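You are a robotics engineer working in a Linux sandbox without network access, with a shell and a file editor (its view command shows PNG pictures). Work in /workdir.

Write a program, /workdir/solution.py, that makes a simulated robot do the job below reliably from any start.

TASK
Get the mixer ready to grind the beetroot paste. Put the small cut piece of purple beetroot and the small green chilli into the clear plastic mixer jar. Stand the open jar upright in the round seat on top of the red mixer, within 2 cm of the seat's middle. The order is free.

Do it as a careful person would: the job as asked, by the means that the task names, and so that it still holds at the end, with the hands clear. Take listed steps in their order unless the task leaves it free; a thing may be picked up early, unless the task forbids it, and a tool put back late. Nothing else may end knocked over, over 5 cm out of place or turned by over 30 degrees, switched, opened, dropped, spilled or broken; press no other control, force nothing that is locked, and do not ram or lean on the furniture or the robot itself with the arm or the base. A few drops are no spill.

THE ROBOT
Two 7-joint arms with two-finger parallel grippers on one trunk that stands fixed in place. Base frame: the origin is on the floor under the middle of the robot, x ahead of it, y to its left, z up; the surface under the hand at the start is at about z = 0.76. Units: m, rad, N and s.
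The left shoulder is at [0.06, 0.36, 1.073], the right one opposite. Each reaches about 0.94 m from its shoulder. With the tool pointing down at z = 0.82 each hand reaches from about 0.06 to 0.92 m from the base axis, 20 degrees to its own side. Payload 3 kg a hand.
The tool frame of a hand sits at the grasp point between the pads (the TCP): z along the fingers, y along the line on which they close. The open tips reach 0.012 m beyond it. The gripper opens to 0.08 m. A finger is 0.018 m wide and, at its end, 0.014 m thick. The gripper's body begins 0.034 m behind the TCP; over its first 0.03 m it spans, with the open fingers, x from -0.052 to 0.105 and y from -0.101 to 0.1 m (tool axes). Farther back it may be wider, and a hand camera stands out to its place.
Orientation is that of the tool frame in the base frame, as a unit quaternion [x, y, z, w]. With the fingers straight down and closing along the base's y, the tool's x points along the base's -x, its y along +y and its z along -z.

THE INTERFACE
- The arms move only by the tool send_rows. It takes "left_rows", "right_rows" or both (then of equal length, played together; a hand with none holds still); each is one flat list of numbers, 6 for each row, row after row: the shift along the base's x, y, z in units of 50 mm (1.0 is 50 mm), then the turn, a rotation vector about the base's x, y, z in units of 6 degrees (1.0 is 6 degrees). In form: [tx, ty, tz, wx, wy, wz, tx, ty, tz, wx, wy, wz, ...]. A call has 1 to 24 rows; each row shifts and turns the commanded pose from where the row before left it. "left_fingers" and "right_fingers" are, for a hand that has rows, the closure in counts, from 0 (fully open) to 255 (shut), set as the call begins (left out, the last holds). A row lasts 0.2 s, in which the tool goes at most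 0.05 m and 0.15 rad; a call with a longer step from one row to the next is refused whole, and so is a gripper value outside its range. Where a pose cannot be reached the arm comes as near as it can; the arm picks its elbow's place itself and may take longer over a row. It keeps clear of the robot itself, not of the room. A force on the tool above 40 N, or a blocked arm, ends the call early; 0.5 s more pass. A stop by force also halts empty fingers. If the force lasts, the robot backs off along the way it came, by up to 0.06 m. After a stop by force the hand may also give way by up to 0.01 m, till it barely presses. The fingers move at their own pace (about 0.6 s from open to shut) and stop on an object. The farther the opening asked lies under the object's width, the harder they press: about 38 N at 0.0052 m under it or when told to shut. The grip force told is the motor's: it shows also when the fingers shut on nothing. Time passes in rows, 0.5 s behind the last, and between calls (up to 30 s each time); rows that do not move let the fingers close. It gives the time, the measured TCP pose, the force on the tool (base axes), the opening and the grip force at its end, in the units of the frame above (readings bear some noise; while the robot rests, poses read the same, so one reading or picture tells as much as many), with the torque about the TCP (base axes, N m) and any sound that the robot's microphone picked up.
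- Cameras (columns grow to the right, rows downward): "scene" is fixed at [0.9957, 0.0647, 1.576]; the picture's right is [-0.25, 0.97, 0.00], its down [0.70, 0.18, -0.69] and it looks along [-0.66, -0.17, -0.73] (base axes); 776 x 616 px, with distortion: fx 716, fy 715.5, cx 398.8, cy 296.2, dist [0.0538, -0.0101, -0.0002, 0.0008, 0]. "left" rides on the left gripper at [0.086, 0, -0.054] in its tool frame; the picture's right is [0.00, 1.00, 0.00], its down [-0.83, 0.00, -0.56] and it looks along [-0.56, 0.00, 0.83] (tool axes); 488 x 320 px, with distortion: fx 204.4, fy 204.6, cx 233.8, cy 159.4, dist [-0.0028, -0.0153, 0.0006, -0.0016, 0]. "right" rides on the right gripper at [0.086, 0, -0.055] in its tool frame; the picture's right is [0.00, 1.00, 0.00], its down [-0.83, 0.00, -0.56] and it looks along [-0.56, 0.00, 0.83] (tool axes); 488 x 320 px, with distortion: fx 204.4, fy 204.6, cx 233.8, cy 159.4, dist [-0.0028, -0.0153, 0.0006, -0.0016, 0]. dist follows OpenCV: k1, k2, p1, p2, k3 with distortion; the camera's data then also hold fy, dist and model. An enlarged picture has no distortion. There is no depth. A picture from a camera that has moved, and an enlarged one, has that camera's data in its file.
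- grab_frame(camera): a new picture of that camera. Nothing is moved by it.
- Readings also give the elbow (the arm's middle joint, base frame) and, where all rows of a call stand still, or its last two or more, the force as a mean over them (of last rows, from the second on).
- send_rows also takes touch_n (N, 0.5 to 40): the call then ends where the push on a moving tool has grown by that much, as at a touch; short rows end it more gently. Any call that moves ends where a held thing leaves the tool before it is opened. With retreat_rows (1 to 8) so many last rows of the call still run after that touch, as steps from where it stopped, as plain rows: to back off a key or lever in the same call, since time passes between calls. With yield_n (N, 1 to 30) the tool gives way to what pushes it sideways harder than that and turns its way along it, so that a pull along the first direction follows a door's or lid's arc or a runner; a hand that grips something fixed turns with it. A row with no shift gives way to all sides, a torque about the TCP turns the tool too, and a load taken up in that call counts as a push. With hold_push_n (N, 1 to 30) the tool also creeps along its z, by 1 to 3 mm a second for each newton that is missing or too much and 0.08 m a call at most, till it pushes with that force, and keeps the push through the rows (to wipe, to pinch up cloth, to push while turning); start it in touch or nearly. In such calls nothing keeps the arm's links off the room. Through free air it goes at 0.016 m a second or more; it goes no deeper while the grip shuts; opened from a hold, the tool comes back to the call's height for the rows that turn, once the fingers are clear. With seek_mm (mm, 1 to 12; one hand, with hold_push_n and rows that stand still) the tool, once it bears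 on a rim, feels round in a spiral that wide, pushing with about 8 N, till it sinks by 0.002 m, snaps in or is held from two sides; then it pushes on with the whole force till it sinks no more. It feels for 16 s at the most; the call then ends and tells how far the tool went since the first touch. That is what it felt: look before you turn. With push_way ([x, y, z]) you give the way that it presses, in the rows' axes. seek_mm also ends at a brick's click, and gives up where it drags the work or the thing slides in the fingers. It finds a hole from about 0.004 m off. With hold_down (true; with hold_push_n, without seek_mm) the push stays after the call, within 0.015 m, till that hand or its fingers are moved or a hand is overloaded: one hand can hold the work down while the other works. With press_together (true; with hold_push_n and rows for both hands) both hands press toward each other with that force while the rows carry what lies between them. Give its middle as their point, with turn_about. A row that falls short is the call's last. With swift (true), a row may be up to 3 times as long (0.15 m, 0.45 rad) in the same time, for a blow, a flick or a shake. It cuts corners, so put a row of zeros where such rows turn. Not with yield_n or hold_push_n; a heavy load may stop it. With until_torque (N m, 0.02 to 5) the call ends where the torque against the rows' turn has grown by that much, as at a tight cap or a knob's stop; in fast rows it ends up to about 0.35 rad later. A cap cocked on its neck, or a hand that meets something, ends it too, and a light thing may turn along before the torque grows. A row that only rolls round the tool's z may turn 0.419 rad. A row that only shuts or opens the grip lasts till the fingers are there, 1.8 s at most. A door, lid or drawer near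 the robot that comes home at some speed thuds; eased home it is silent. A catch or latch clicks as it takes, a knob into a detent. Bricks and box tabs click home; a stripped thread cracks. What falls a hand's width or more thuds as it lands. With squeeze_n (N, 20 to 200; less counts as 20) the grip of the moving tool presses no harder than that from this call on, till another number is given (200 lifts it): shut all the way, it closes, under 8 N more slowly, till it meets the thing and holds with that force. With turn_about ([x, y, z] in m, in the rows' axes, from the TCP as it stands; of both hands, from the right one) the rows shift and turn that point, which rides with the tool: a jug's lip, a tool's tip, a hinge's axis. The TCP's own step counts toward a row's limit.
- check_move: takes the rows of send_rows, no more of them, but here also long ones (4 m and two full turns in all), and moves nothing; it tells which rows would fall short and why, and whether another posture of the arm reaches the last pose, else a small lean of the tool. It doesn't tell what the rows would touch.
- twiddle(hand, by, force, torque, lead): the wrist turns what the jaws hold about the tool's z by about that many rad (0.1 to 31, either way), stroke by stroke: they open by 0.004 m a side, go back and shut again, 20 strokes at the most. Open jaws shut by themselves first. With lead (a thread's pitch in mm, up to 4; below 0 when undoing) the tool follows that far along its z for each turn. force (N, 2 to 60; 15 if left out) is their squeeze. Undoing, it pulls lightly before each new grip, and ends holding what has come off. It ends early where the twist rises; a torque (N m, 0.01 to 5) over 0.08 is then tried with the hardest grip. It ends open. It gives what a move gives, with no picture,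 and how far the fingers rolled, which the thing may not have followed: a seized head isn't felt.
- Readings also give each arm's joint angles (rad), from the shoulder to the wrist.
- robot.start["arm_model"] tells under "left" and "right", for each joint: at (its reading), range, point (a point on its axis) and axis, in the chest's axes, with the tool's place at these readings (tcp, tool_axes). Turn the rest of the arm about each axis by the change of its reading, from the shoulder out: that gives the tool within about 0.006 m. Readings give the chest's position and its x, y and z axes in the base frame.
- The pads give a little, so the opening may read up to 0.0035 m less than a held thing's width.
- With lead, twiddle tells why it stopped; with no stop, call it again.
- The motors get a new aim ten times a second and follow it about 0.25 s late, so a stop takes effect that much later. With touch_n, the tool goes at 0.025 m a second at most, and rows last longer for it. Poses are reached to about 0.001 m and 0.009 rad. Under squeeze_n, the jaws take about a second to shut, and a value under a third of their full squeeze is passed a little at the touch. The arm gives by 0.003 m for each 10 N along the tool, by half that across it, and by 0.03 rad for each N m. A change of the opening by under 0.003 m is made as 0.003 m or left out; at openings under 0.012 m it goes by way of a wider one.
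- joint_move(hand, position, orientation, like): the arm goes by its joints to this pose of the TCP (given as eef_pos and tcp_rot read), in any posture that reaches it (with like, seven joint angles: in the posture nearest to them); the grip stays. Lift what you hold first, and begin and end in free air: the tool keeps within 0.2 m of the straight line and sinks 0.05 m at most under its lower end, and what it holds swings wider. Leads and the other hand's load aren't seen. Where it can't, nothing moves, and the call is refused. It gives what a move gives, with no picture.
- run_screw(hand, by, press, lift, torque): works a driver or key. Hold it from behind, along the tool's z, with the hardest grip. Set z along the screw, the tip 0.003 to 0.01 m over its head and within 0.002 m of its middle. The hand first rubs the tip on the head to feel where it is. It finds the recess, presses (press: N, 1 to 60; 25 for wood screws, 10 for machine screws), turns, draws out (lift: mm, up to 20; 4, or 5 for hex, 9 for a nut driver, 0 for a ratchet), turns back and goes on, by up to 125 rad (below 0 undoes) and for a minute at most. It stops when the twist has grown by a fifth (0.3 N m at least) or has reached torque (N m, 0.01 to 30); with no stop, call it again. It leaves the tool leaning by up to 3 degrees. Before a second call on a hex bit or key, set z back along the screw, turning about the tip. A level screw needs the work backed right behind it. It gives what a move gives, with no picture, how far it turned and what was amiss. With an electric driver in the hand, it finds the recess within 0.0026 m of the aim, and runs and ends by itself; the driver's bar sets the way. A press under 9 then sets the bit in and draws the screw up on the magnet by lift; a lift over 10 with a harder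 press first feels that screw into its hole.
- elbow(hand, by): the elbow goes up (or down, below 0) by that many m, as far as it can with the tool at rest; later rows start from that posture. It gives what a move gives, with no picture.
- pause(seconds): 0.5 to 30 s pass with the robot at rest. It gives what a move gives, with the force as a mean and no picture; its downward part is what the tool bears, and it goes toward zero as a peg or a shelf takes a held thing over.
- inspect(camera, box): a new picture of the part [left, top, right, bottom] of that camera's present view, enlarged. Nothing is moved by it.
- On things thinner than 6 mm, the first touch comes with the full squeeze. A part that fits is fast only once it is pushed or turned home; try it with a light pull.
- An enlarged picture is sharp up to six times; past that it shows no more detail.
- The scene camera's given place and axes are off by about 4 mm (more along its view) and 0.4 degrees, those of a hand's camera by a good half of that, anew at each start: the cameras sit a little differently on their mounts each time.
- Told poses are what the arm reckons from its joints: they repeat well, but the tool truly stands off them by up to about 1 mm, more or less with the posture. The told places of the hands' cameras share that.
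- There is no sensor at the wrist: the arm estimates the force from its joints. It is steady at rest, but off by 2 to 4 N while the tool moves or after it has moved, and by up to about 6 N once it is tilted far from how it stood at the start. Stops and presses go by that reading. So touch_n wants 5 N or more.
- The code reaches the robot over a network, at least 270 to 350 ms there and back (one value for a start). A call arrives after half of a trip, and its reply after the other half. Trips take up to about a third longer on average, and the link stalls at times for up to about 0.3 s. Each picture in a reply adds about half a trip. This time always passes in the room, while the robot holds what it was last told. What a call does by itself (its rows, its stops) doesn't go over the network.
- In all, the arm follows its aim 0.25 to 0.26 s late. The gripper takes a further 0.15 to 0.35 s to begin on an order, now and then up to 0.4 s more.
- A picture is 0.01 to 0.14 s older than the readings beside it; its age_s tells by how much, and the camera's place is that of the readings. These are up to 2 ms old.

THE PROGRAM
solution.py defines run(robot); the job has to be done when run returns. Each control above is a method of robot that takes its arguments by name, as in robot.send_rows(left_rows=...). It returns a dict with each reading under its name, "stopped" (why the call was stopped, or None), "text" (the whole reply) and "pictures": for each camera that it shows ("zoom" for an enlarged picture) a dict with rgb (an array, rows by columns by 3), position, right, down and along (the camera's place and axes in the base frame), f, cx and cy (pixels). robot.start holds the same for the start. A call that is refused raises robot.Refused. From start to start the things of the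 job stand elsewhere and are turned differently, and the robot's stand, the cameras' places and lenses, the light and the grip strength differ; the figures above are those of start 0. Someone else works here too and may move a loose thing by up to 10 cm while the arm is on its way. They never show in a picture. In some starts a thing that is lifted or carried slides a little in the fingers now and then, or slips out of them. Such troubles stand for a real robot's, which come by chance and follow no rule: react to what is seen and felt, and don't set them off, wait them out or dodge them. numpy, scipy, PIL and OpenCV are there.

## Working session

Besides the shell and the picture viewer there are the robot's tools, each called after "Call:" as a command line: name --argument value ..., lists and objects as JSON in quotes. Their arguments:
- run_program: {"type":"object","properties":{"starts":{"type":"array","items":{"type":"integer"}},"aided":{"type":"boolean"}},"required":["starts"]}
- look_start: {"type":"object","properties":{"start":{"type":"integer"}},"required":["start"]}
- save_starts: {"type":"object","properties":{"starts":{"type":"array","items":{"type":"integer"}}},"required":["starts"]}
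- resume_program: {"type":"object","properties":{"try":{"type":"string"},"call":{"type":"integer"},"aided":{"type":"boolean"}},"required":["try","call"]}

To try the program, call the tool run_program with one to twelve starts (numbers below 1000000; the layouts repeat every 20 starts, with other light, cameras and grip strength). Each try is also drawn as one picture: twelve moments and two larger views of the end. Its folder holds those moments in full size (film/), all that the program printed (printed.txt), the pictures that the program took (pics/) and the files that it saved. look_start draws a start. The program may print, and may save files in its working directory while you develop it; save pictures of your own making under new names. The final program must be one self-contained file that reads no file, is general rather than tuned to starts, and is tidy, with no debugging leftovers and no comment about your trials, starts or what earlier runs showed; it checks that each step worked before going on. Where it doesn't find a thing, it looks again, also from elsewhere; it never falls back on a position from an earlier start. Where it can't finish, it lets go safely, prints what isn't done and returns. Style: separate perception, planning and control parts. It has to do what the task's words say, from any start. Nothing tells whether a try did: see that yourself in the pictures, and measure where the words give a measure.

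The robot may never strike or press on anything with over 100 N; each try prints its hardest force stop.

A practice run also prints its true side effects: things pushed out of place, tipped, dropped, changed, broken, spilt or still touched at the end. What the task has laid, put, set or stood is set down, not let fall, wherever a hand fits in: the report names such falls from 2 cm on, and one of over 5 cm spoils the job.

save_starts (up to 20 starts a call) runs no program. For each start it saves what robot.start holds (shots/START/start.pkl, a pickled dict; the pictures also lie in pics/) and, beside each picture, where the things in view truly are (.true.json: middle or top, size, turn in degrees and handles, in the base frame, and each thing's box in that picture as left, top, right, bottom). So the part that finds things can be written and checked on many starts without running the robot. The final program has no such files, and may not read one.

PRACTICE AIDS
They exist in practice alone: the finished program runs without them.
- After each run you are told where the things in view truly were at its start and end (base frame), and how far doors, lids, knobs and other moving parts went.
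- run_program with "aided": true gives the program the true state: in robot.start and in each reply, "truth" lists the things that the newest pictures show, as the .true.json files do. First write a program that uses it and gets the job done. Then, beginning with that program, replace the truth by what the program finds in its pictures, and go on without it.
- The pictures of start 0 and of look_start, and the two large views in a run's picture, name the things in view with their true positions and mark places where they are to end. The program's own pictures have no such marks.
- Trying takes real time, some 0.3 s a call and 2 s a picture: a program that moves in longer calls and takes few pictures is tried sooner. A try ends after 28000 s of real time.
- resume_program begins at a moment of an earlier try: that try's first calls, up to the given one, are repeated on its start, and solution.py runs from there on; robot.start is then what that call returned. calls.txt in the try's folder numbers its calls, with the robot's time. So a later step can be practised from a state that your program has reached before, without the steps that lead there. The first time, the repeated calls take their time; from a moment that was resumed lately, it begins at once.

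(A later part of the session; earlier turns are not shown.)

```bash
cd /workdir && ls && wc -l src/*.py && cat src/a_head.py src/b_perception.py
```

```text
__pycache__
dev
out
pics
runs
shots
solution.py
src
start0
   92 src/a_head.py
  410 src/b_perception.py
  160 src/c_planning.py
  147 src/d_control.py
  455 src/e_job.py
 1264 total
"""Put the beetroot piece and the chilli into the mixer jar and stand the jar in the mixer's seat.

Perception turns pictures into places, planning chooses hands and poses, control moves one
hand, and the job ties them together, checking each step by sight and feel.
"""
from collections import Counter
from dataclasses import dataclass, replace
from functools import partial

import cv2
import numpy as np
from scipy.optimize import least_squares
from scipy.spatial.transform import Rotation

# ======================================================================================
# Sizes of the things and of the robot (m)
# ======================================================================================

UP = np.array([0.0, 0.0, 1.0])
COUNTER_Z = 0.76
WORK_AREA = ((0.20, 0.95), (-0.55, 0.45))

JAR_RADIUS = 0.0375
RIM_RADIUS = 0.0365        # middle line of the pale bead round the jar's mouth
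RIM_HEIGHT = 0.0835        # of that line, over the jar's foot
JAR_HEIGHT = 0.085
FLOOR_RADIUS = 0.035       # steel floor inside the jar
FLOOR_HEIGHT = 0.013

MIXER_HEIGHT = 0.17
MIXER_RADIUS = 0.066       # with its knob
COLLAR_INNER = 0.043       # flat red collar round the seat
COLLAR_OUTER = 0.0505
SEAT_DEPTH = 0.02

FULL_OPENING = 0.08
TIP_REACH = 0.012          # finger tips beyond the TCP
BODY_BACK = 0.034          # gripper body behind the TCP
BODY_HALF_LENGTH = 0.101
BODY_OUTLINE = (((-0.035, 0.035), BODY_HALF_LENGTH),   # (span along the tool's x, half width): housing,
                ((-0.052, 0.052), 0.05),               # wrist
                ((0.0, 0.105), 0.025))                 # and camera


@dataclass(frozen=True)
class Food:
    name: str
    colour: str
    length: float
    width: float
    height: float
    area: float            # of its outline from above, m^2
    tip_gap: float         # finger tips over the surface while gripping


BEETROOT = Food("beetroot piece", "purple", 0.026, 0.017, 0.016, 3.8e-4, 0.004)
CHILLI = Food("green chilli", "green", 0.034, 0.009, 0.009, 1.9e-4, 0.0005)
FOODS = (BEETROOT, CHILLI)


def unit(vector):
    return vector / np.linalg.norm(vector, axis=-1, keepdims=True)


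def flat_distance(a, b):
    return float(np.hypot(a[0] - b[0], a[1] - b[1]))


def at_height(point, z):
    return np.array([point[0], point[1], z])


def wrapped(angle):
    """The same angle between -180 and 180 degrees."""
    return (angle + 180.0) % 360.0 - 180.0


def heading_of(vector):
    return float(np.degrees(np.arctan2(vector[1], vector[0])))


def direction(heading, tilt=90.0):
    """Unit vector that leans from the vertical by tilt toward a heading, both in degrees."""
    heading, tilt = np.radians(heading), np.radians(tilt)
    return np.array([np.cos(heading) * np.sin(tilt), np.sin(heading) * np.sin(tilt), np.cos(tilt)])


def tilt_of(axis):
    """Angle of a unit vector from the vertical, in degrees."""
    return float(np.degrees(np.arccos(np.clip(axis[2], -1.0, 1.0))))


# ======================================================================================
# Perception
# ======================================================================================

GLARE = 220.0              # sum of two channels above which more light only washes a colour out


class View:
    """A picture with its camera's geometry and the colour maps that the finders use."""

    def __init__(self, picture, shift=(0.0, 0.0, 0.0)):
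        self.eye = np.asarray(picture["position"], float) + shift
        self.axes = np.array([picture["right"], picture["down"], picture["along"]], float)
        self.focal = float(picture["f"])
        self.matrix = np.array([[self.focal, 0.0, picture["cx"]],
                                [0.0, picture.get("fy", self.focal), picture["cy"]],
                                [0.0, 0.0, 1.0]])
        self.distortion = np.asarray(picture.get("dist", np.zeros(5)), float)
        rgb = self._without_cast(np.asarray(picture["rgb"], np.float32))
        self.height, self.width = rgb.shape[:2]
        self.light = np.sqrt(rgb.mean(axis=2) / 255.0)
        red, green, blue = cv2.split(cv2.GaussianBlur(rgb, (0, 0), 0.7))
        red_over_green = (red - green) / (np.minimum(red + green, GLARE) + 16.0)
        green_over_blue = (green - blue) / (np.minimum(green + blue, GLARE) + 16.0)
        self.red = red_over_green - np.maximum(green_over_blue, 0.0)
        self.red_light = (red - green) / 255.0
        self.colours = {"purple": self.red, "green": np.minimum(-2.0 * red_over_green, green_over_blue)}

    @staticmethod
    def _without_cast(rgb):
        """Scale the channels so that the nearly grey parts of the picture become grey."""
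        pixels = rgb[::3, ::3].reshape(-1, 3)
        high, low = pixels.max(axis=1), pixels.min(axis=1)
        greyish = pixels[(high > 30) & (high < 235) & (high - low < 0.25 * high)]
        if len(greyish) < 200:
            return rgb
        cast = np.median(greyish / greyish.mean(axis=1, keepdims=True), axis=0)
        return np.minimum(rgb / cast, 255.0 / cast.max())

    def depth(self, points):
        return (np.asarray(points) - self.eye) @ self.axes[2]

    def project(self, points):
        """Pixels of points in the base frame; far outside the picture for those out of view."""
        local = (np.asarray(points) - self.eye) @ self.axes.T
        depth = np.maximum(local[..., 2], 1e-6)
        x, y = local[..., 0] / depth, local[..., 1] / depth
        k1, k2, p1, p2, k3 = self.distortion
        r2 = x * x + y * y
        gain = 1.0 + r2 * (k1 + r2 * (k2 + r2 * k3))
        bent = np.stack([x * gain + 2 * p1 * x * y + p2 * (r2 + 2 * x * x),
                         y * gain + p1 * (r2 + 2 * y * y) + 2 * p2 * x * y], axis=-1)
        pixels = bent * np.diag(self.matrix)[:2] + self.matrix[:2, 2]
        return np.where((r2 < 3.0)[..., None], pixels, -1000.0)

    def sees(self, points):
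        pixels = self.project(points)
        return np.all((pixels >= 0) & (pixels <= (self.width - 1, self.height - 1)), axis=-1)

    def on_level(self, pixels, z):
        """Where the lines of sight through pixels meet the level plane at height z."""
        pixels = np.asarray(pixels, float).reshape(-1, 1, 2)
        plain = cv2.undistortPoints(pixels, self.matrix, self.distortion)[:, 0]
        rays = np.column_stack([plain, np.ones(len(plain))]) @ self.axes
        return self.eye + rays * (z - self.eye[2]) / np.minimum(rays[:, 2:], -1e-6)

    def sample(self, image, points):
        """Values of a map of this picture at a two-dimensional array of points."""
        pixels = self.project(points).astype(np.float32)
        return cv2.remap(image, pixels[..., 0], pixels[..., 1], cv2.INTER_LINEAR,
                         borderMode=cv2.BORDER_REPLICATE)


class TopView:
    """A map of a picture, redrawn on a level plane as if seen from straight above."""

    STEP = 0.001
    BORDER = 60

    def __init__(self, view, image, z, area):
        pad = self.BORDER * self.STEP
        xs, ys = (np.arange(low - pad, high + pad, self.STEP) for low, high in area)
        points = np.stack(np.meshgrid(xs, ys, [z], indexing="ij"), axis=-1)[:, :, 0]
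        self.image = view.sample(image, points) * view.sees(points)
        self.points = points[self.BORDER:-self.BORDER, self.BORDER:-self.BORDER]

    def at(self, radius, angle):
        """For every point, the value found at this radius and angle from it."""
        rows, columns = self.points.shape[:2]
        row = self.BORDER + int(round(radius * np.cos(angle) / self.STEP))
        column = self.BORDER + int(round(radius * np.sin(angle) / self.STEP))
        return self.image[row:row + rows, column:column + columns]

    def peaks(self, score, least, count=3):
        """The best places of a score map, well apart, best first."""
        score = cv2.GaussianBlur(score.astype(np.float32), (0, 0), 0.8)
        found = []
        while len(found) < count and score.max() >= least:
            row, column = np.unravel_index(score.argmax(), score.shape)
            found.append(self.points[row, column].copy())
            cv2.circle(score, (int(column), int(row)), 40, 0.0, -1)
        return found


def area_round(point, reach):
    return tuple((middle - reach, middle + reach) for middle in point[:2])


@dataclass
class Circle:
    centre: np.ndarray
    axis: np.ndarray
    support: float         # share of the probed outline that lies on the fitted circle


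def spokes(axis, count):
    """Unit vectors all round an axis."""
    first = unit(np.cross([0.0, 1.0, 0.0] if abs(axis[1]) < 0.7 else [1.0, 0.0, 0.0], axis))
    angles = np.linspace(0.0, 2 * np.pi, count, endpoint=False)[:, None]
    return np.cos(angles) * first + np.sin(angles) * np.cross(axis, first)


def fit_circle(eyes, points, radius, centre, axis, free):
    """Fit a circle of known radius to the lines of sight from eyes through points near it.

    free is 2 for the place at a known height, 3 for the height too, 5 for the tilt too.
    Returns the centre, the axis and by how much each line of sight misses.
    """
    tangents = unit(np.cross(axis, points - centre))
    outward = np.cross(tangents, axis)
    across = unit(np.cross(tangents, points - eyes))
    pivots = spokes(axis, 4)[:2]

    def pose(change):
        change = np.concatenate([change, np.zeros(5 - free)])
        return centre + change[:3], Rotation.from_rotvec(change[3:] @ pivots / radius)

    def misses(change):
        middle, turn = pose(change)
        return np.sum((middle + radius * turn.apply(outward) - points) * across, axis=1)

    change = least_squares(misses, np.zeros(free), loss="cauchy", f_scale=0.0004, x_scale=0.001).x
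    middle, turn = pose(change)
    return middle, turn.apply(axis), np.abs(misses(change))


def trace_circle(views, probe, radius, centre, axis, free, slack=0.0006):
    """Refine a circle: probe its outline in narrowing windows and fit it to what is found."""
    support = 0.0
    for window, freedom in ((0.006, min(free, 3)), (0.004, free), (0.002, free)):
        found, probed = zip(*(probe(view, centre, axis, window) for view in views))
        eyes = np.repeat([view.eye for view in views], [len(points) for points in found], axis=0)
        if len(eyes) < 15:
            return Circle(centre, axis, 0.0)
        centre, axis, misses = fit_circle(eyes, np.vstack(found), radius, centre, axis, freedom)
        tolerance = max(slack, 0.6 * views[0].depth(centre) / views[0].focal)
        support = float(np.sum(misses < tolerance)) / sum(probed)
    return Circle(centre, axis, support)


def probe_edge(view, image, centre, radius, directions, window, least):
    """Points where a map rises most steeply outward, near a circle."""
    if len(directions) == 0:
        return np.zeros((0, 3))
    step, span = 0.0002, 5
    offsets = np.arange(-window - span * step, window + (span + 0.5) * step, step)
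    lines = centre + directions[:, None] * (radius + offsets)[None, :, None]
    profiles = view.sample(image, lines)
    rise = profiles[:, 2 * span:] - profiles[:, :-2 * span]
    rise = cv2.GaussianBlur(rise, (9, 1), 2.0, sigmaY=0.1)
    best = rise.argmax(axis=1)
    points = lines[np.arange(len(lines)), best + span]
    good = (rise.max(axis=1) > least) & (best > 0) & (best < rise.shape[1] - 1) & view.sees(points)
    return points[good]


# ---- the jar -------------------------------------------------------------------------

def spot_rims(view, z, area=WORK_AREA):
    """Places where a thin pale ring of the size of the jar's mouth lies at height z."""
    top = TopView(view, view.light, z, area)
    angles = np.linspace(0.0, 2 * np.pi, 40, endpoint=False)
    score = 0.0
    for angle in angles:
        beside = np.maximum(top.at(RIM_RADIUS - 0.0045, angle), top.at(RIM_RADIUS + 0.0045, angle))
        score = score + np.clip((top.at(RIM_RADIUS, angle) - beside) / 0.08, 0.0, 1.0)
    return top.peaks(score / len(angles), least=0.42)


def probe_rim(view, centre, axis, window):
    """Points on the middle line of the rim's bead, which is paler than both its sides."""
    step, span = 0.0002, 14
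    outward = spokes(axis, 90)
    ring = centre + RIM_RADIUS * outward
    across = unit(np.cross(np.cross(axis, outward), ring - view.eye))
    offsets = np.arange(-window - span * step, window + (span + 0.5) * step, step)
    profiles = view.sample(view.light, ring[:, None] + across[:, None] * offsets[None, :, None]) ** 2
    points = []
    for start, sideways, profile in zip(ring, across, profiles):
        ridge = profile[span:-span] - np.maximum(profile[:-2 * span], profile[2 * span:])
        peak = int(ridge.argmax()) + span
        if ridge.max() < 0.03 or not view.sees(start):
            continue
        flanks = []
        for side in (-1, 1):
            slope = profile[peak + side * np.arange(span + 1)]
            flanks.append(side * np.sum(np.clip((slope - slope[-1]) / (slope[0] - slope[-1]), 0.0, 1.0)))
        points.append(start + sideways * (offsets[peak] + step * sum(flanks) / 2))
    return np.reshape(points, (-1, 3)), len(ring)


def measure_rim(view, near, reach):
    """The jar's rim within reach of a guess, or None."""
    for guess in spot_rims(view, near[2], area_round(near, reach)):
        rim = trace_circle([view], probe_rim, RIM_RADIUS, guess, UP, free=3)
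        if rim.support > 0.5 and abs(rim.centre[2] - near[2]) < 0.012:
            return rim
    return None


def probe_floor(view, centre, axis, window):
    """Points where the jar's pale floor ends against its dark foot."""
    outward = spokes(axis, 90)
    points = probe_edge(view, -view.light, centre, FLOOR_RADIUS, outward, window, least=0.04)
    return points, len(outward)


def measure_held_floor(view, expected, tool):
    """The floor of a held jar, which may have slid or swung from where it is expected, or None."""
    def trace(start):
        return trace_circle([view], probe_floor, FLOOR_RADIUS, start, UP, free=3)

    best = trace(expected)
    if best.support < 0.55:
        shifts = [(swing, 0.0, slide) for slide in (0.0, 0.01, 0.02, 0.03)
                  for swing in (0.0, -0.008, 0.008, -0.016, 0.016)]
        best = max((trace(expected + tool.apply(shift)) for shift in shifts), key=lambda fit: fit.support)
    return best if best.support > 0.4 else None


# ---- the mixer -----------------------------------------------------------------------

def spot_seats(view, area=WORK_AREA):
    """Places where a red collar of the mixer's size surrounds a dark hollow."""
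    top = TopView(view, np.clip((view.red - 0.2) / 0.2, 0.0, 1.0), COUNTER_Z + MIXER_HEIGHT, area)
    toward_eye = unit(view.eye[:2] - top.points[..., :2])
    angles = np.linspace(0.0, 2 * np.pi, 32, endpoint=False)
    collar = inner_edge = outer_edge = 0.0
    for angle in angles:
        nearness = (toward_eye @ (np.cos(angle), np.sin(angle))) * np.pi / len(angles)
        red = top.at((COLLAR_INNER + COLLAR_OUTER) / 2, angle)
        collar = collar + red / len(angles)
        inner_edge = inner_edge + np.maximum(nearness, 0.0) * red * (1.0 - top.at(COLLAR_INNER - 0.004, angle))
        outer_edge = outer_edge - np.minimum(nearness, 0.0) * red * (1.0 - top.at(COLLAR_OUTER + 0.004, angle))
    return top.peaks(collar ** 2 * inner_edge * (1.0 + outer_edge) / 2, least=0.35)


def probe_seat(view, centre, axis, window, far_side=True):
    """Points round the dark seat: the collar's lip on the near side, its wall's foot on the far side."""
    outward = spokes(axis, 120)
    nearness = outward @ (view.eye - centre) - COLLAR_INNER
    near, far = outward[nearness > 0.01], outward[(nearness < -0.01) & far_side]
    drop = SEAT_DEPTH * axis
    lip = probe_edge(view, view.red_light, centre, COLLAR_INNER, near, window, least=0.03)
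    foot = probe_edge(view, view.red_light, centre - drop, COLLAR_INNER, far, window, least=0.012)
    return np.vstack([lip, foot + drop]), len(near) + len(far)


def measure_collar(view, near, reach):
    """The top of the mixer's collar within reach of a guess, or None."""
    for guess in spot_seats(view, area_round(near, reach)):
        collar = trace_circle([view], probe_seat, COLLAR_INNER, guess, UP, free=2, slack=0.0012)
        if collar.support > 0.5:
            return collar
    return None


def track_collar(view, collar):
    """The collar again, from the part that shows beside a jar held over it, or None."""
    again = trace_circle([view], partial(probe_seat, far_side=False), COLLAR_INNER, collar.centre, UP, free=2)
    return again if again.support > 0.6 else None


# ---- the food ------------------------------------------------------------------------

@dataclass
class Patch:
    centre: np.ndarray
    heading: float         # of the long side, in degrees
    length: float
    width: float
    area: float
    contrast: float


def colour_patches(view, food, z):
    """Patches of the food's colour and size, whether that colour is faint or strong."""
    return [patch for least in (0.06, 0.12) for patch in patches_above(view, food, z, least)]


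def patches_above(view, food, z, least):
    colour = view.colours[food.colour]
    count, labels, boxes, middles = cv2.connectedComponentsWithStats((colour > least).astype(np.uint8))
    patches = []
    for label in range(1, count):
        left, top, width, height, size = boxes[label]
        if size < 10 or left == 0 or top == 0 or left + width == view.width or top + height == view.height:
            continue
        middle = view.on_level(middles[label], z)[0]
        pixel = view.depth(middle) / view.focal
        if not 0.28 < size * pixel ** 2 / food.area < 7.0:
            continue
        margin = int(0.008 / pixel) + 3
        corner = np.array([max(left - margin, 0), max(top - margin, 0)])
        part = np.s_[corner[1]:top + height + margin, corner[0]:left + width + margin]
        values, blob = colour[part], labels[part] == label
        strength = np.percentile(values[blob], 75)
        core = blob & (values > 0.5 * strength)
        distance = cv2.distanceTransform((~core).astype(np.uint8), cv2.DIST_L2, 3)
        round_it = values[(distance > margin / 2) & (distance <= margin)]
        area = core.sum() * pixel ** 2
        if not 0.28 < area / food.area < 2.4 or round_it.size == 0:
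            continue
        points = view.on_level(np.argwhere(core)[:, ::-1] + corner, z)
        spread, directions = np.linalg.eigh(np.cov(points[:, :2].T))
        across, along = np.sqrt(12.0 * np.maximum(spread, 0.0))
        contrast = strength - max(np.percentile(round_it, 75), 0.0)
        patches.append(Patch(points.mean(axis=0), heading_of(directions[:, 1]), along, across, area, float(contrast)))
    return patches


def in_area(point, area):
    return all(low <= value <= high for value, (low, high) in zip(point, area))


def likeness(patch, food):
    """How much a patch looks like the food, from 0 to about 1."""
    misfit = np.log(patch.area / food.area)
    too_long = max(patch.length / food.length - 1.5, 0.0)
    return float(np.clip(patch.contrast / 0.2, 0.0, 1.0) * np.exp(-misfit ** 2 - 4.0 * too_long ** 2))


def spot_food(views, food, area=WORK_AREA):
    """Places where the food may lie, best first; what several views agree on ranks highest."""
    z = COUNTER_Z + food.height / 2 + 0.003
    seen = [[(patch.centre, likeness(patch, food)) for patch in colour_patches(view, food, z)
             if in_area(patch.centre, area)] for view in views]

    def agreement(place):
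        return sum(max([weight for other, weight in sights if flat_distance(place, other) < 0.025], default=0.0)
                   for sights in seen)

    places = []
    for place in sorted((place for sights in seen for place, weight in sights if weight > 0.2),
                        key=agreement, reverse=True):
        if all(flat_distance(place, other) > 0.02 for other in places):
            places.append(place)
    return places[:3]


def measure_food(view, food, near, reach):
    """The patch most like the food within reach of a guess, or None."""
    patches = [patch for patch in colour_patches(view, food, near[2])
               if flat_distance(patch.centre, near) < reach and likeness(patch, food) > 0.25]
    return max(patches, key=lambda patch: likeness(patch, food), default=None)


def triangulate(sightings):
    """The point nearest to lines of sight, given as (eye, point), and by how much they miss it."""
    across = [np.eye(3) - np.outer(unit(point - eye), unit(point - eye)) for eye, point in sightings]
    eyes = [eye for eye, _ in sightings]
    point = np.linalg.solve(sum(across), sum(part @ eye for part, eye in zip(across, eyes)))
    return point, max(np.linalg.norm(part @ (point - eye)) for part, eye in zip(across, eyes))


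def join_sightings(food, *sightings):
    """One patch at its true height from (view, patch) pairs, or None if they show no food lying there."""
    centre, miss = triangulate([(view.eye, patch.centre) for view, patch in sightings])
    if miss > 0.003 or not COUNTER_Z - 0.01 < centre[2] < COUNTER_Z + 0.06:
        return None
    z = max(centre[2], COUNTER_Z + food.height / 2)
    centre = np.mean([view.on_level(view.project(centre), z)[0] for view, _ in sightings], axis=0)
    _, from_above = min(sightings, key=lambda sighting: flat_distance(sighting[0].eye, centre))
    return replace(from_above, centre=centre)


def food_is_at(view, food, centre, heading):
    """Whether the food's colour shows all along the line where it is thought to lie."""
    along = direction(heading)
    line = centre + np.linspace(-0.25, 0.25, 9)[:, None] * food.length * along
    band = line[:, None] + np.linspace(-0.002, 0.002, 3)[None, :, None] * np.cross(UP, along)
    return bool(np.mean(view.sample(view.colours[food.colour], band).max(axis=1) > 0.07) > 0.85)


def foods_in_jar(view, rim):
    """The foods whose colour shows on the floor of the jar."""
    step = 0.001
    ticks = np.arange(-FLOOR_RADIUS, FLOOR_RADIUS + step, step)
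    offsets = np.stack(np.meshgrid(ticks, ticks, [0.0], indexing="ij"), axis=-1)[:, :, 0]
    inside = np.linalg.norm(offsets, axis=-1) < FLOOR_RADIUS - 0.002
    points = rim.centre - (RIM_HEIGHT - FLOOR_HEIGHT - 0.003) * rim.axis + offsets
    found = set()
    for food in FOODS:
        mask = (view.sample(view.colours[food.colour], points) > 0.09) & inside
        solid = cv2.morphologyEx(mask.astype(np.uint8), cv2.MORPH_OPEN, np.ones((3, 3), np.uint8))
        if solid.sum() * step ** 2 > 0.1 * food.length * food.width:
            found.add(food)
    return found
```

```bash
cd /workdir && cat src/c_planning.py src/d_control.py
```

```text
# ======================================================================================
# Planning
# ======================================================================================

TRAVEL_Z = 1.04            # clears everything on the counter, also the jar on the mixer
ARM_REACH = 0.775          # level distance from the shoulder, with the tool pointing down
SHOULDERS = {"left": (0.06, 0.36), "right": (0.06, -0.36)}
SIDES = {"left": 1.0, "right": -1.0}


def leaning(axis):
    """The least rotation that takes the vertical to an axis."""
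    pivot = np.cross(UP, axis)
    return Rotation.from_rotvec(pivot / np.sinc(np.radians(tilt_of(axis)) / np.pi))


def tool_rotation(yaw, axis=UP):
    """The tool pointing down along an axis; at yaw 0 it closes along y, its camera toward the robot."""
    return leaning(axis) * Rotation.from_euler("z", yaw, degrees=True) * Rotation.from_quat([0, 1, 0, 0])


@dataclass
class Pose:
    position: np.ndarray
    yaw: float             # degrees, counted on past a half turn
    axis: np.ndarray       # from the fingers toward the wrist

    @property
    def rotation(self):
        return tool_rotation(self.yaw, self.axis)

    def toward(self, other, share):
        return Pose(self.position + share * (other.position - self.position),
                    self.yaw + share * (other.yaw - self.yaw), unit(self.axis + share * (other.axis - self.axis)))


def parking_place(side):
    return np.array([0.42, 0.42 * SIDES[side], 1.14])


def survey_poses(side):
    """Places and yaws from which a hand's camera covers the counter."""
    sign = SIDES[side]
    return [(np.array([x, sign * y, 1.10]), sign * yaw)
            for x, y, yaw in ((0.36, 0.05, 0), (0.55, 0.05, 0), (0.62, 0.15, -90), (0.40, 0.25, 0), (0.5, 0.0, -120))]


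def strain(side, places):
    """Share of an arm's reach that the farthest of some places takes."""
    return max(flat_distance(place, SHOULDERS[side]) for place in places) / ARM_REACH


def within_reach(side, place):
    """The nearest place at the same height that an arm reaches."""
    shoulder = at_height(SHOULDERS[side], place[2])
    return shoulder + (place - shoulder) / max(strain(side, [place]), 1.0)


def easy_yaw(side, place, heading):
    """Of the yaws that mean the same heading, the one nearest the middle of the wrist's range."""
    middle = heading_of(place[:2] - SHOULDERS[side]) - 45.0 * SIDES[side]
    return middle + wrapped(heading - middle)


def side_for(places):
    """The hand that reaches some places most easily."""
    return min(SIDES, key=lambda side: strain(side, places))


@dataclass
class Obstacle:
    centre: np.ndarray
    radius: float
    top: float


def body_clearance(position, yaw, obstacles):
    """Least gap between the gripper's body, with its camera, and upright round obstacles."""
    gap = np.inf
    for obstacle in obstacles:
        if obstacle.top > position[2] + BODY_BACK - 0.005:
            x, y, _ = tool_rotation(yaw).inv().apply(obstacle.centre - position)
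            for (low, high), half_width in BODY_OUTLINE:
                outside = np.hypot(max(low - x, x - high, 0.0), max(abs(y) - half_width, 0.0))
                gap = min(gap, outside - obstacle.radius)
    return gap


def clear_yaws(position, obstacles):
    """Yaws for working at a round thing, those with room that need little turning first."""
    def cost(yaw):
        return abs(yaw) / 90.0 + 50.0 * max(0.04 - body_clearance(position, yaw, obstacles), 0.0)

    return sorted(np.arange(-90.0, 91.0, 15.0), key=cost)


def food_yaws(side, food, position, heading, obstacles, blocked):
    """Yaws for gripping a food across its long side, best first.

    The camera is kept toward the open middle of the counter, and yaws near those at which the
    hand has met something come last.
    """
    skews = (0, -12, 12, -24, 24) if food is CHILLI else (0, -12, 12, -24, 24, 90)
    options = []
    for skew in skews:
        for half_turns in range(-2, 3):
            yaw = heading + skew + 180.0 * half_turns
            gap = body_clearance(position, yaw, obstacles)
            if abs(yaw) < 170.0 and gap > 0.004:
                cost = min(abs(skew), 48) / 12.0 + abs(yaw - 45.0 * SIDES[side]) / 45.0
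                cost += 100.0 * max(0.02 - gap, 0.0) + sum(5.0 for other in blocked if abs(yaw - other) < 18.0)
                options.append((cost, yaw))
    return [yaw for _, yaw in sorted(options)]


def carry_height(start, end, obstacles):
    """Lowest height at which the fingers and a small load pass over what lies near the way."""
    way = np.linspace(start, end, 20)
    tops = [obstacle.top for obstacle in obstacles
            if min(flat_distance(point, obstacle.centre) for point in way) < obstacle.radius + BODY_HALF_LENGTH]
    return max(tops + [COUNTER_Z + JAR_HEIGHT]) + 0.06


def release_depth(opening):
    """How far under the jar's mouth the TCP may go for the flaring fingers to open this wide."""
    spare = 0.004
    return float(np.clip((0.0445 - opening - spare) / 1.2, 0.004, 0.026))


def righting_grips(side, rim):
    """Poses for gripping a lying jar across its mouth, best first.

    The tool leans toward the mouth, so that it need not lie flat when the jar is stood up; the
    TCP stays a little over the jar's axis to keep the gripper's body off the rim.
    """
    heading = heading_of(rim.axis)
    position = rim.centre - 0.0085 * rim.axis + 0.0075 * unit(UP - rim.axis[2] * rim.axis)
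    return [Pose(position, easy_yaw(side, position, heading + flip), direction(heading, tilt_of(rim.axis) - skew))
            for flip, skew in ((0.0, 55.0), (180.0, 68.0), (0.0, 63.0), (0.0, 45.0))]


def righting_releases(side, place, rim, grip):
    """Poses at which a jar, gripped while it lay, stands on the counter at a place.

    The tool leans toward the robot as far as its body allows; the jar rights itself by the rest.
    """
    camera_under = abs(wrapped(grip.yaw - heading_of(rim.axis))) < 90.0
    jar_axis = grip.rotation.inv().apply(rim.axis)
    foot = grip.rotation.inv().apply(rim.centre - RIM_HEIGHT * rim.axis - grip.position)
    lean = min(tilt_of(-jar_axis), 45.0 if camera_under else 60.0)
    outward = heading_of(place[:2] - SHOULDERS[side])
    poses = []
    for swing in (0.0, 25.0, -25.0, 50.0, -50.0):
        heading = outward + swing * SIDES[side]
        pose = Pose(place, easy_yaw(side, place, heading + (0.0 if camera_under else 180.0)), direction(heading, -lean))
        edge = JAR_RADIUS * np.sin(np.radians(tilt_of(pose.rotation.apply(jar_axis))))
        poses.append(replace(pose, position=at_height(place, COUNTER_Z + edge) - pose.rotation.apply(foot)))
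    return poses


# ======================================================================================
# Control
# ======================================================================================

FREE_STEP = 0.045          # longest row in free air, m
CARRY_STEP = 0.03          # with something in the hand
GUARDED_STEP = 0.005       # where something might be in the way
TOUCH_STEP = 0.0015        # where a touch is expected
TURN_STEP = 7.5            # degrees
MAX_ROWS = 24


class Trouble(Exception):
    """A step did not work out. The job may look again and repeat it."""


class Slipped(Trouble):
    def __init__(self, position):
        super().__init__("it slipped out of the fingers")
        self.position = position


def rows_along(poses):
    """Rows for send_rows that lead from each pose to the next."""
    return np.array([[*((end.position - start.position) / 0.05),
                      *((end.rotation * start.rotation.inv()).as_rotvec(degrees=True) / 6.0)]
                     for start, end in zip(poses, poses[1:])])


def row_count(start, end, step):
    turn = abs(end.yaw - start.yaw) + np.degrees(np.linalg.norm(end.axis - start.axis))
    return max(np.linalg.norm(end.position - start.position) / step, turn / TURN_STEP, 0.1)


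class Hand:
    """One arm with its gripper and camera."""

    def __init__(self, robot, side):
        self.robot = robot
        self.side = side
        self.camera_offset = None      # true place of the camera less its told place, in tool axes
        self.held_opening = None       # opening at which the present load was gripped
        self.taken_from = None         # pose at which it was gripped
        self.yaw = 0.0
        self._read(robot.start)

    def _read(self, readings):
        self.position = np.array(readings[f"{self.side}_eef_pos"], float)
        self.rotation = Rotation.from_quat(readings[f"{self.side}_tcp_rot"])
        self.axis = -self.rotation.apply(UP)
        forward = (leaning(self.axis).inv() * self.rotation).apply([-1.0, 0.0, 0.0])
        self.yaw += wrapped(heading_of(forward) - self.yaw)
        self.opening = float(readings[f"{self.side}_opening"])
        self.stopped = readings.get("stopped")

    @property
    def pose(self):
        return Pose(self.position, self.yaw, self.axis)

    def look(self):
        picture = self.robot.grab_frame(camera=self.side)["pictures"][self.side]
        offset = np.zeros(3) if self.camera_offset is None else self.camera_offset
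        return View(picture, self.rotation.apply(offset))

    def _send(self, rows, **options):
        """Play rows; False if they were cut short."""
        for part in np.array_split(rows, -(-len(rows) // MAX_ROWS)):
            self._read(self.robot.send_rows(**{f"{self.side}_rows": part.ravel().tolist()}, **options))
            if self.stopped:
                break
        if self.held_opening is not None:
            if "left the tool" in (self.stopped or "") or self.opening < 0.4 * self.held_opening:
                self.held_opening = None
                raise Slipped(self.position)
        return not self.stopped

    def can_reach(self, pose):
        """Whether the hand can go across at its present height and then down to a pose."""
        above = Pose(at_height(pose.position, self.position[2]), pose.yaw, UP)
        poses = [self.pose.toward(above, share) for share in np.linspace(0.0, 1.0, 5)] + [pose]
        reply = self.robot.check_move(**{f"{self.side}_rows": rows_along(poses).ravel().tolist()})
        return "every row is in reach" in reply["text"]

    def move(self, position, yaw=None, axis=UP, step=None):
        """Go to a pose through free air, starting and ending softly."""
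        goal = Pose(position, self.yaw if yaw is None else yaw, axis)
        step = step or (FREE_STEP if self.held_opening is None else CARRY_STEP)
        times = np.linspace(0.0, 1.0, int(np.ceil(1.5 * row_count(self.pose, goal, step))) + 1)
        if not self._send(rows_along([self.pose.toward(goal, time * time * (3.0 - 2.0 * time)) for time in times])):
            raise Trouble(f"the {self.side} hand was stopped: {self.stopped}")
        if np.linalg.norm(position - self.position) > 0.015:
            raise Trouble(f"the {self.side} hand cannot reach {np.round(position, 2)}")

    def rise(self, height=TRAVEL_Z):
        if self.position[2] < height - 0.005:
            self.move(within_reach(self.side, at_height(self.position, height)))

    def travel(self, position, yaw=None, axis=UP, height=TRAVEL_Z):
        """Go up to a safe height, across, and down to a place in free air."""
        if flat_distance(position, self.position) > 0.05:
            self.rise(height)
            if position[2] < height - 0.005:
                self.move(within_reach(self.side, at_height(position, height)), yaw)
        elif self.position[2] < position[2] - 0.02:
            self.rise(position[2])
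        self.move(position, yaw, axis)

    def park(self):
        if np.linalg.norm(parking_place(self.side) - self.position) > 0.02:
            self.travel(parking_place(self.side), 0.0)

    def lower(self, position, step=GUARDED_STEP, force=6.0):
        """Go slowly to a place, stopping at a touch; True if nothing was touched."""
        goal = replace(self.pose, position=position)
        shares = np.linspace(0.0, 1.0, int(np.ceil(row_count(self.pose, goal, step))) + 1)
        return self._send(rows_along([self.pose.toward(goal, share) for share in shares]), touch_n=force)

    def back_off(self, distance):
        """Draw the fingers slowly back along their own length."""
        self.move(self.position + distance * self.axis, axis=self.axis, step=0.01)

    def set_opening(self, opening):
        """Open or narrow the fingers; False if something is in their way."""
        self.held_opening = None
        if abs(opening - self.opening) > 0.001:
            counts = int(np.clip(round(255 * (1.0 - opening / FULL_OPENING)), 0, 255))
            self._send(np.zeros((2, 6)), **{f"{self.side}_fingers": counts})
        return abs(opening - self.opening) < 0.002

    def grip(self, force, least, most):
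        """Shut the fingers; True if they stop at an opening between least and most."""
        self._send(np.zeros((1, 6)), squeeze_n=force, **{f"{self.side}_fingers": 255})
        self._send(np.zeros((1, 6)))
        if not least < self.opening < most:
            return False
        self.held_opening, self.taken_from = self.opening, self.pose
        return True

    def put_back(self):
        """Set the load down where it was taken from."""
        pose = self.taken_from
        self.travel(pose.position + 0.04 * UP, pose.yaw, pose.axis)
        self.lower(pose.position - 0.003 * UP, step=0.003)
        self.set_opening(min(self.opening + 0.015, FULL_OPENING))
        self.back_off(0.04)
```

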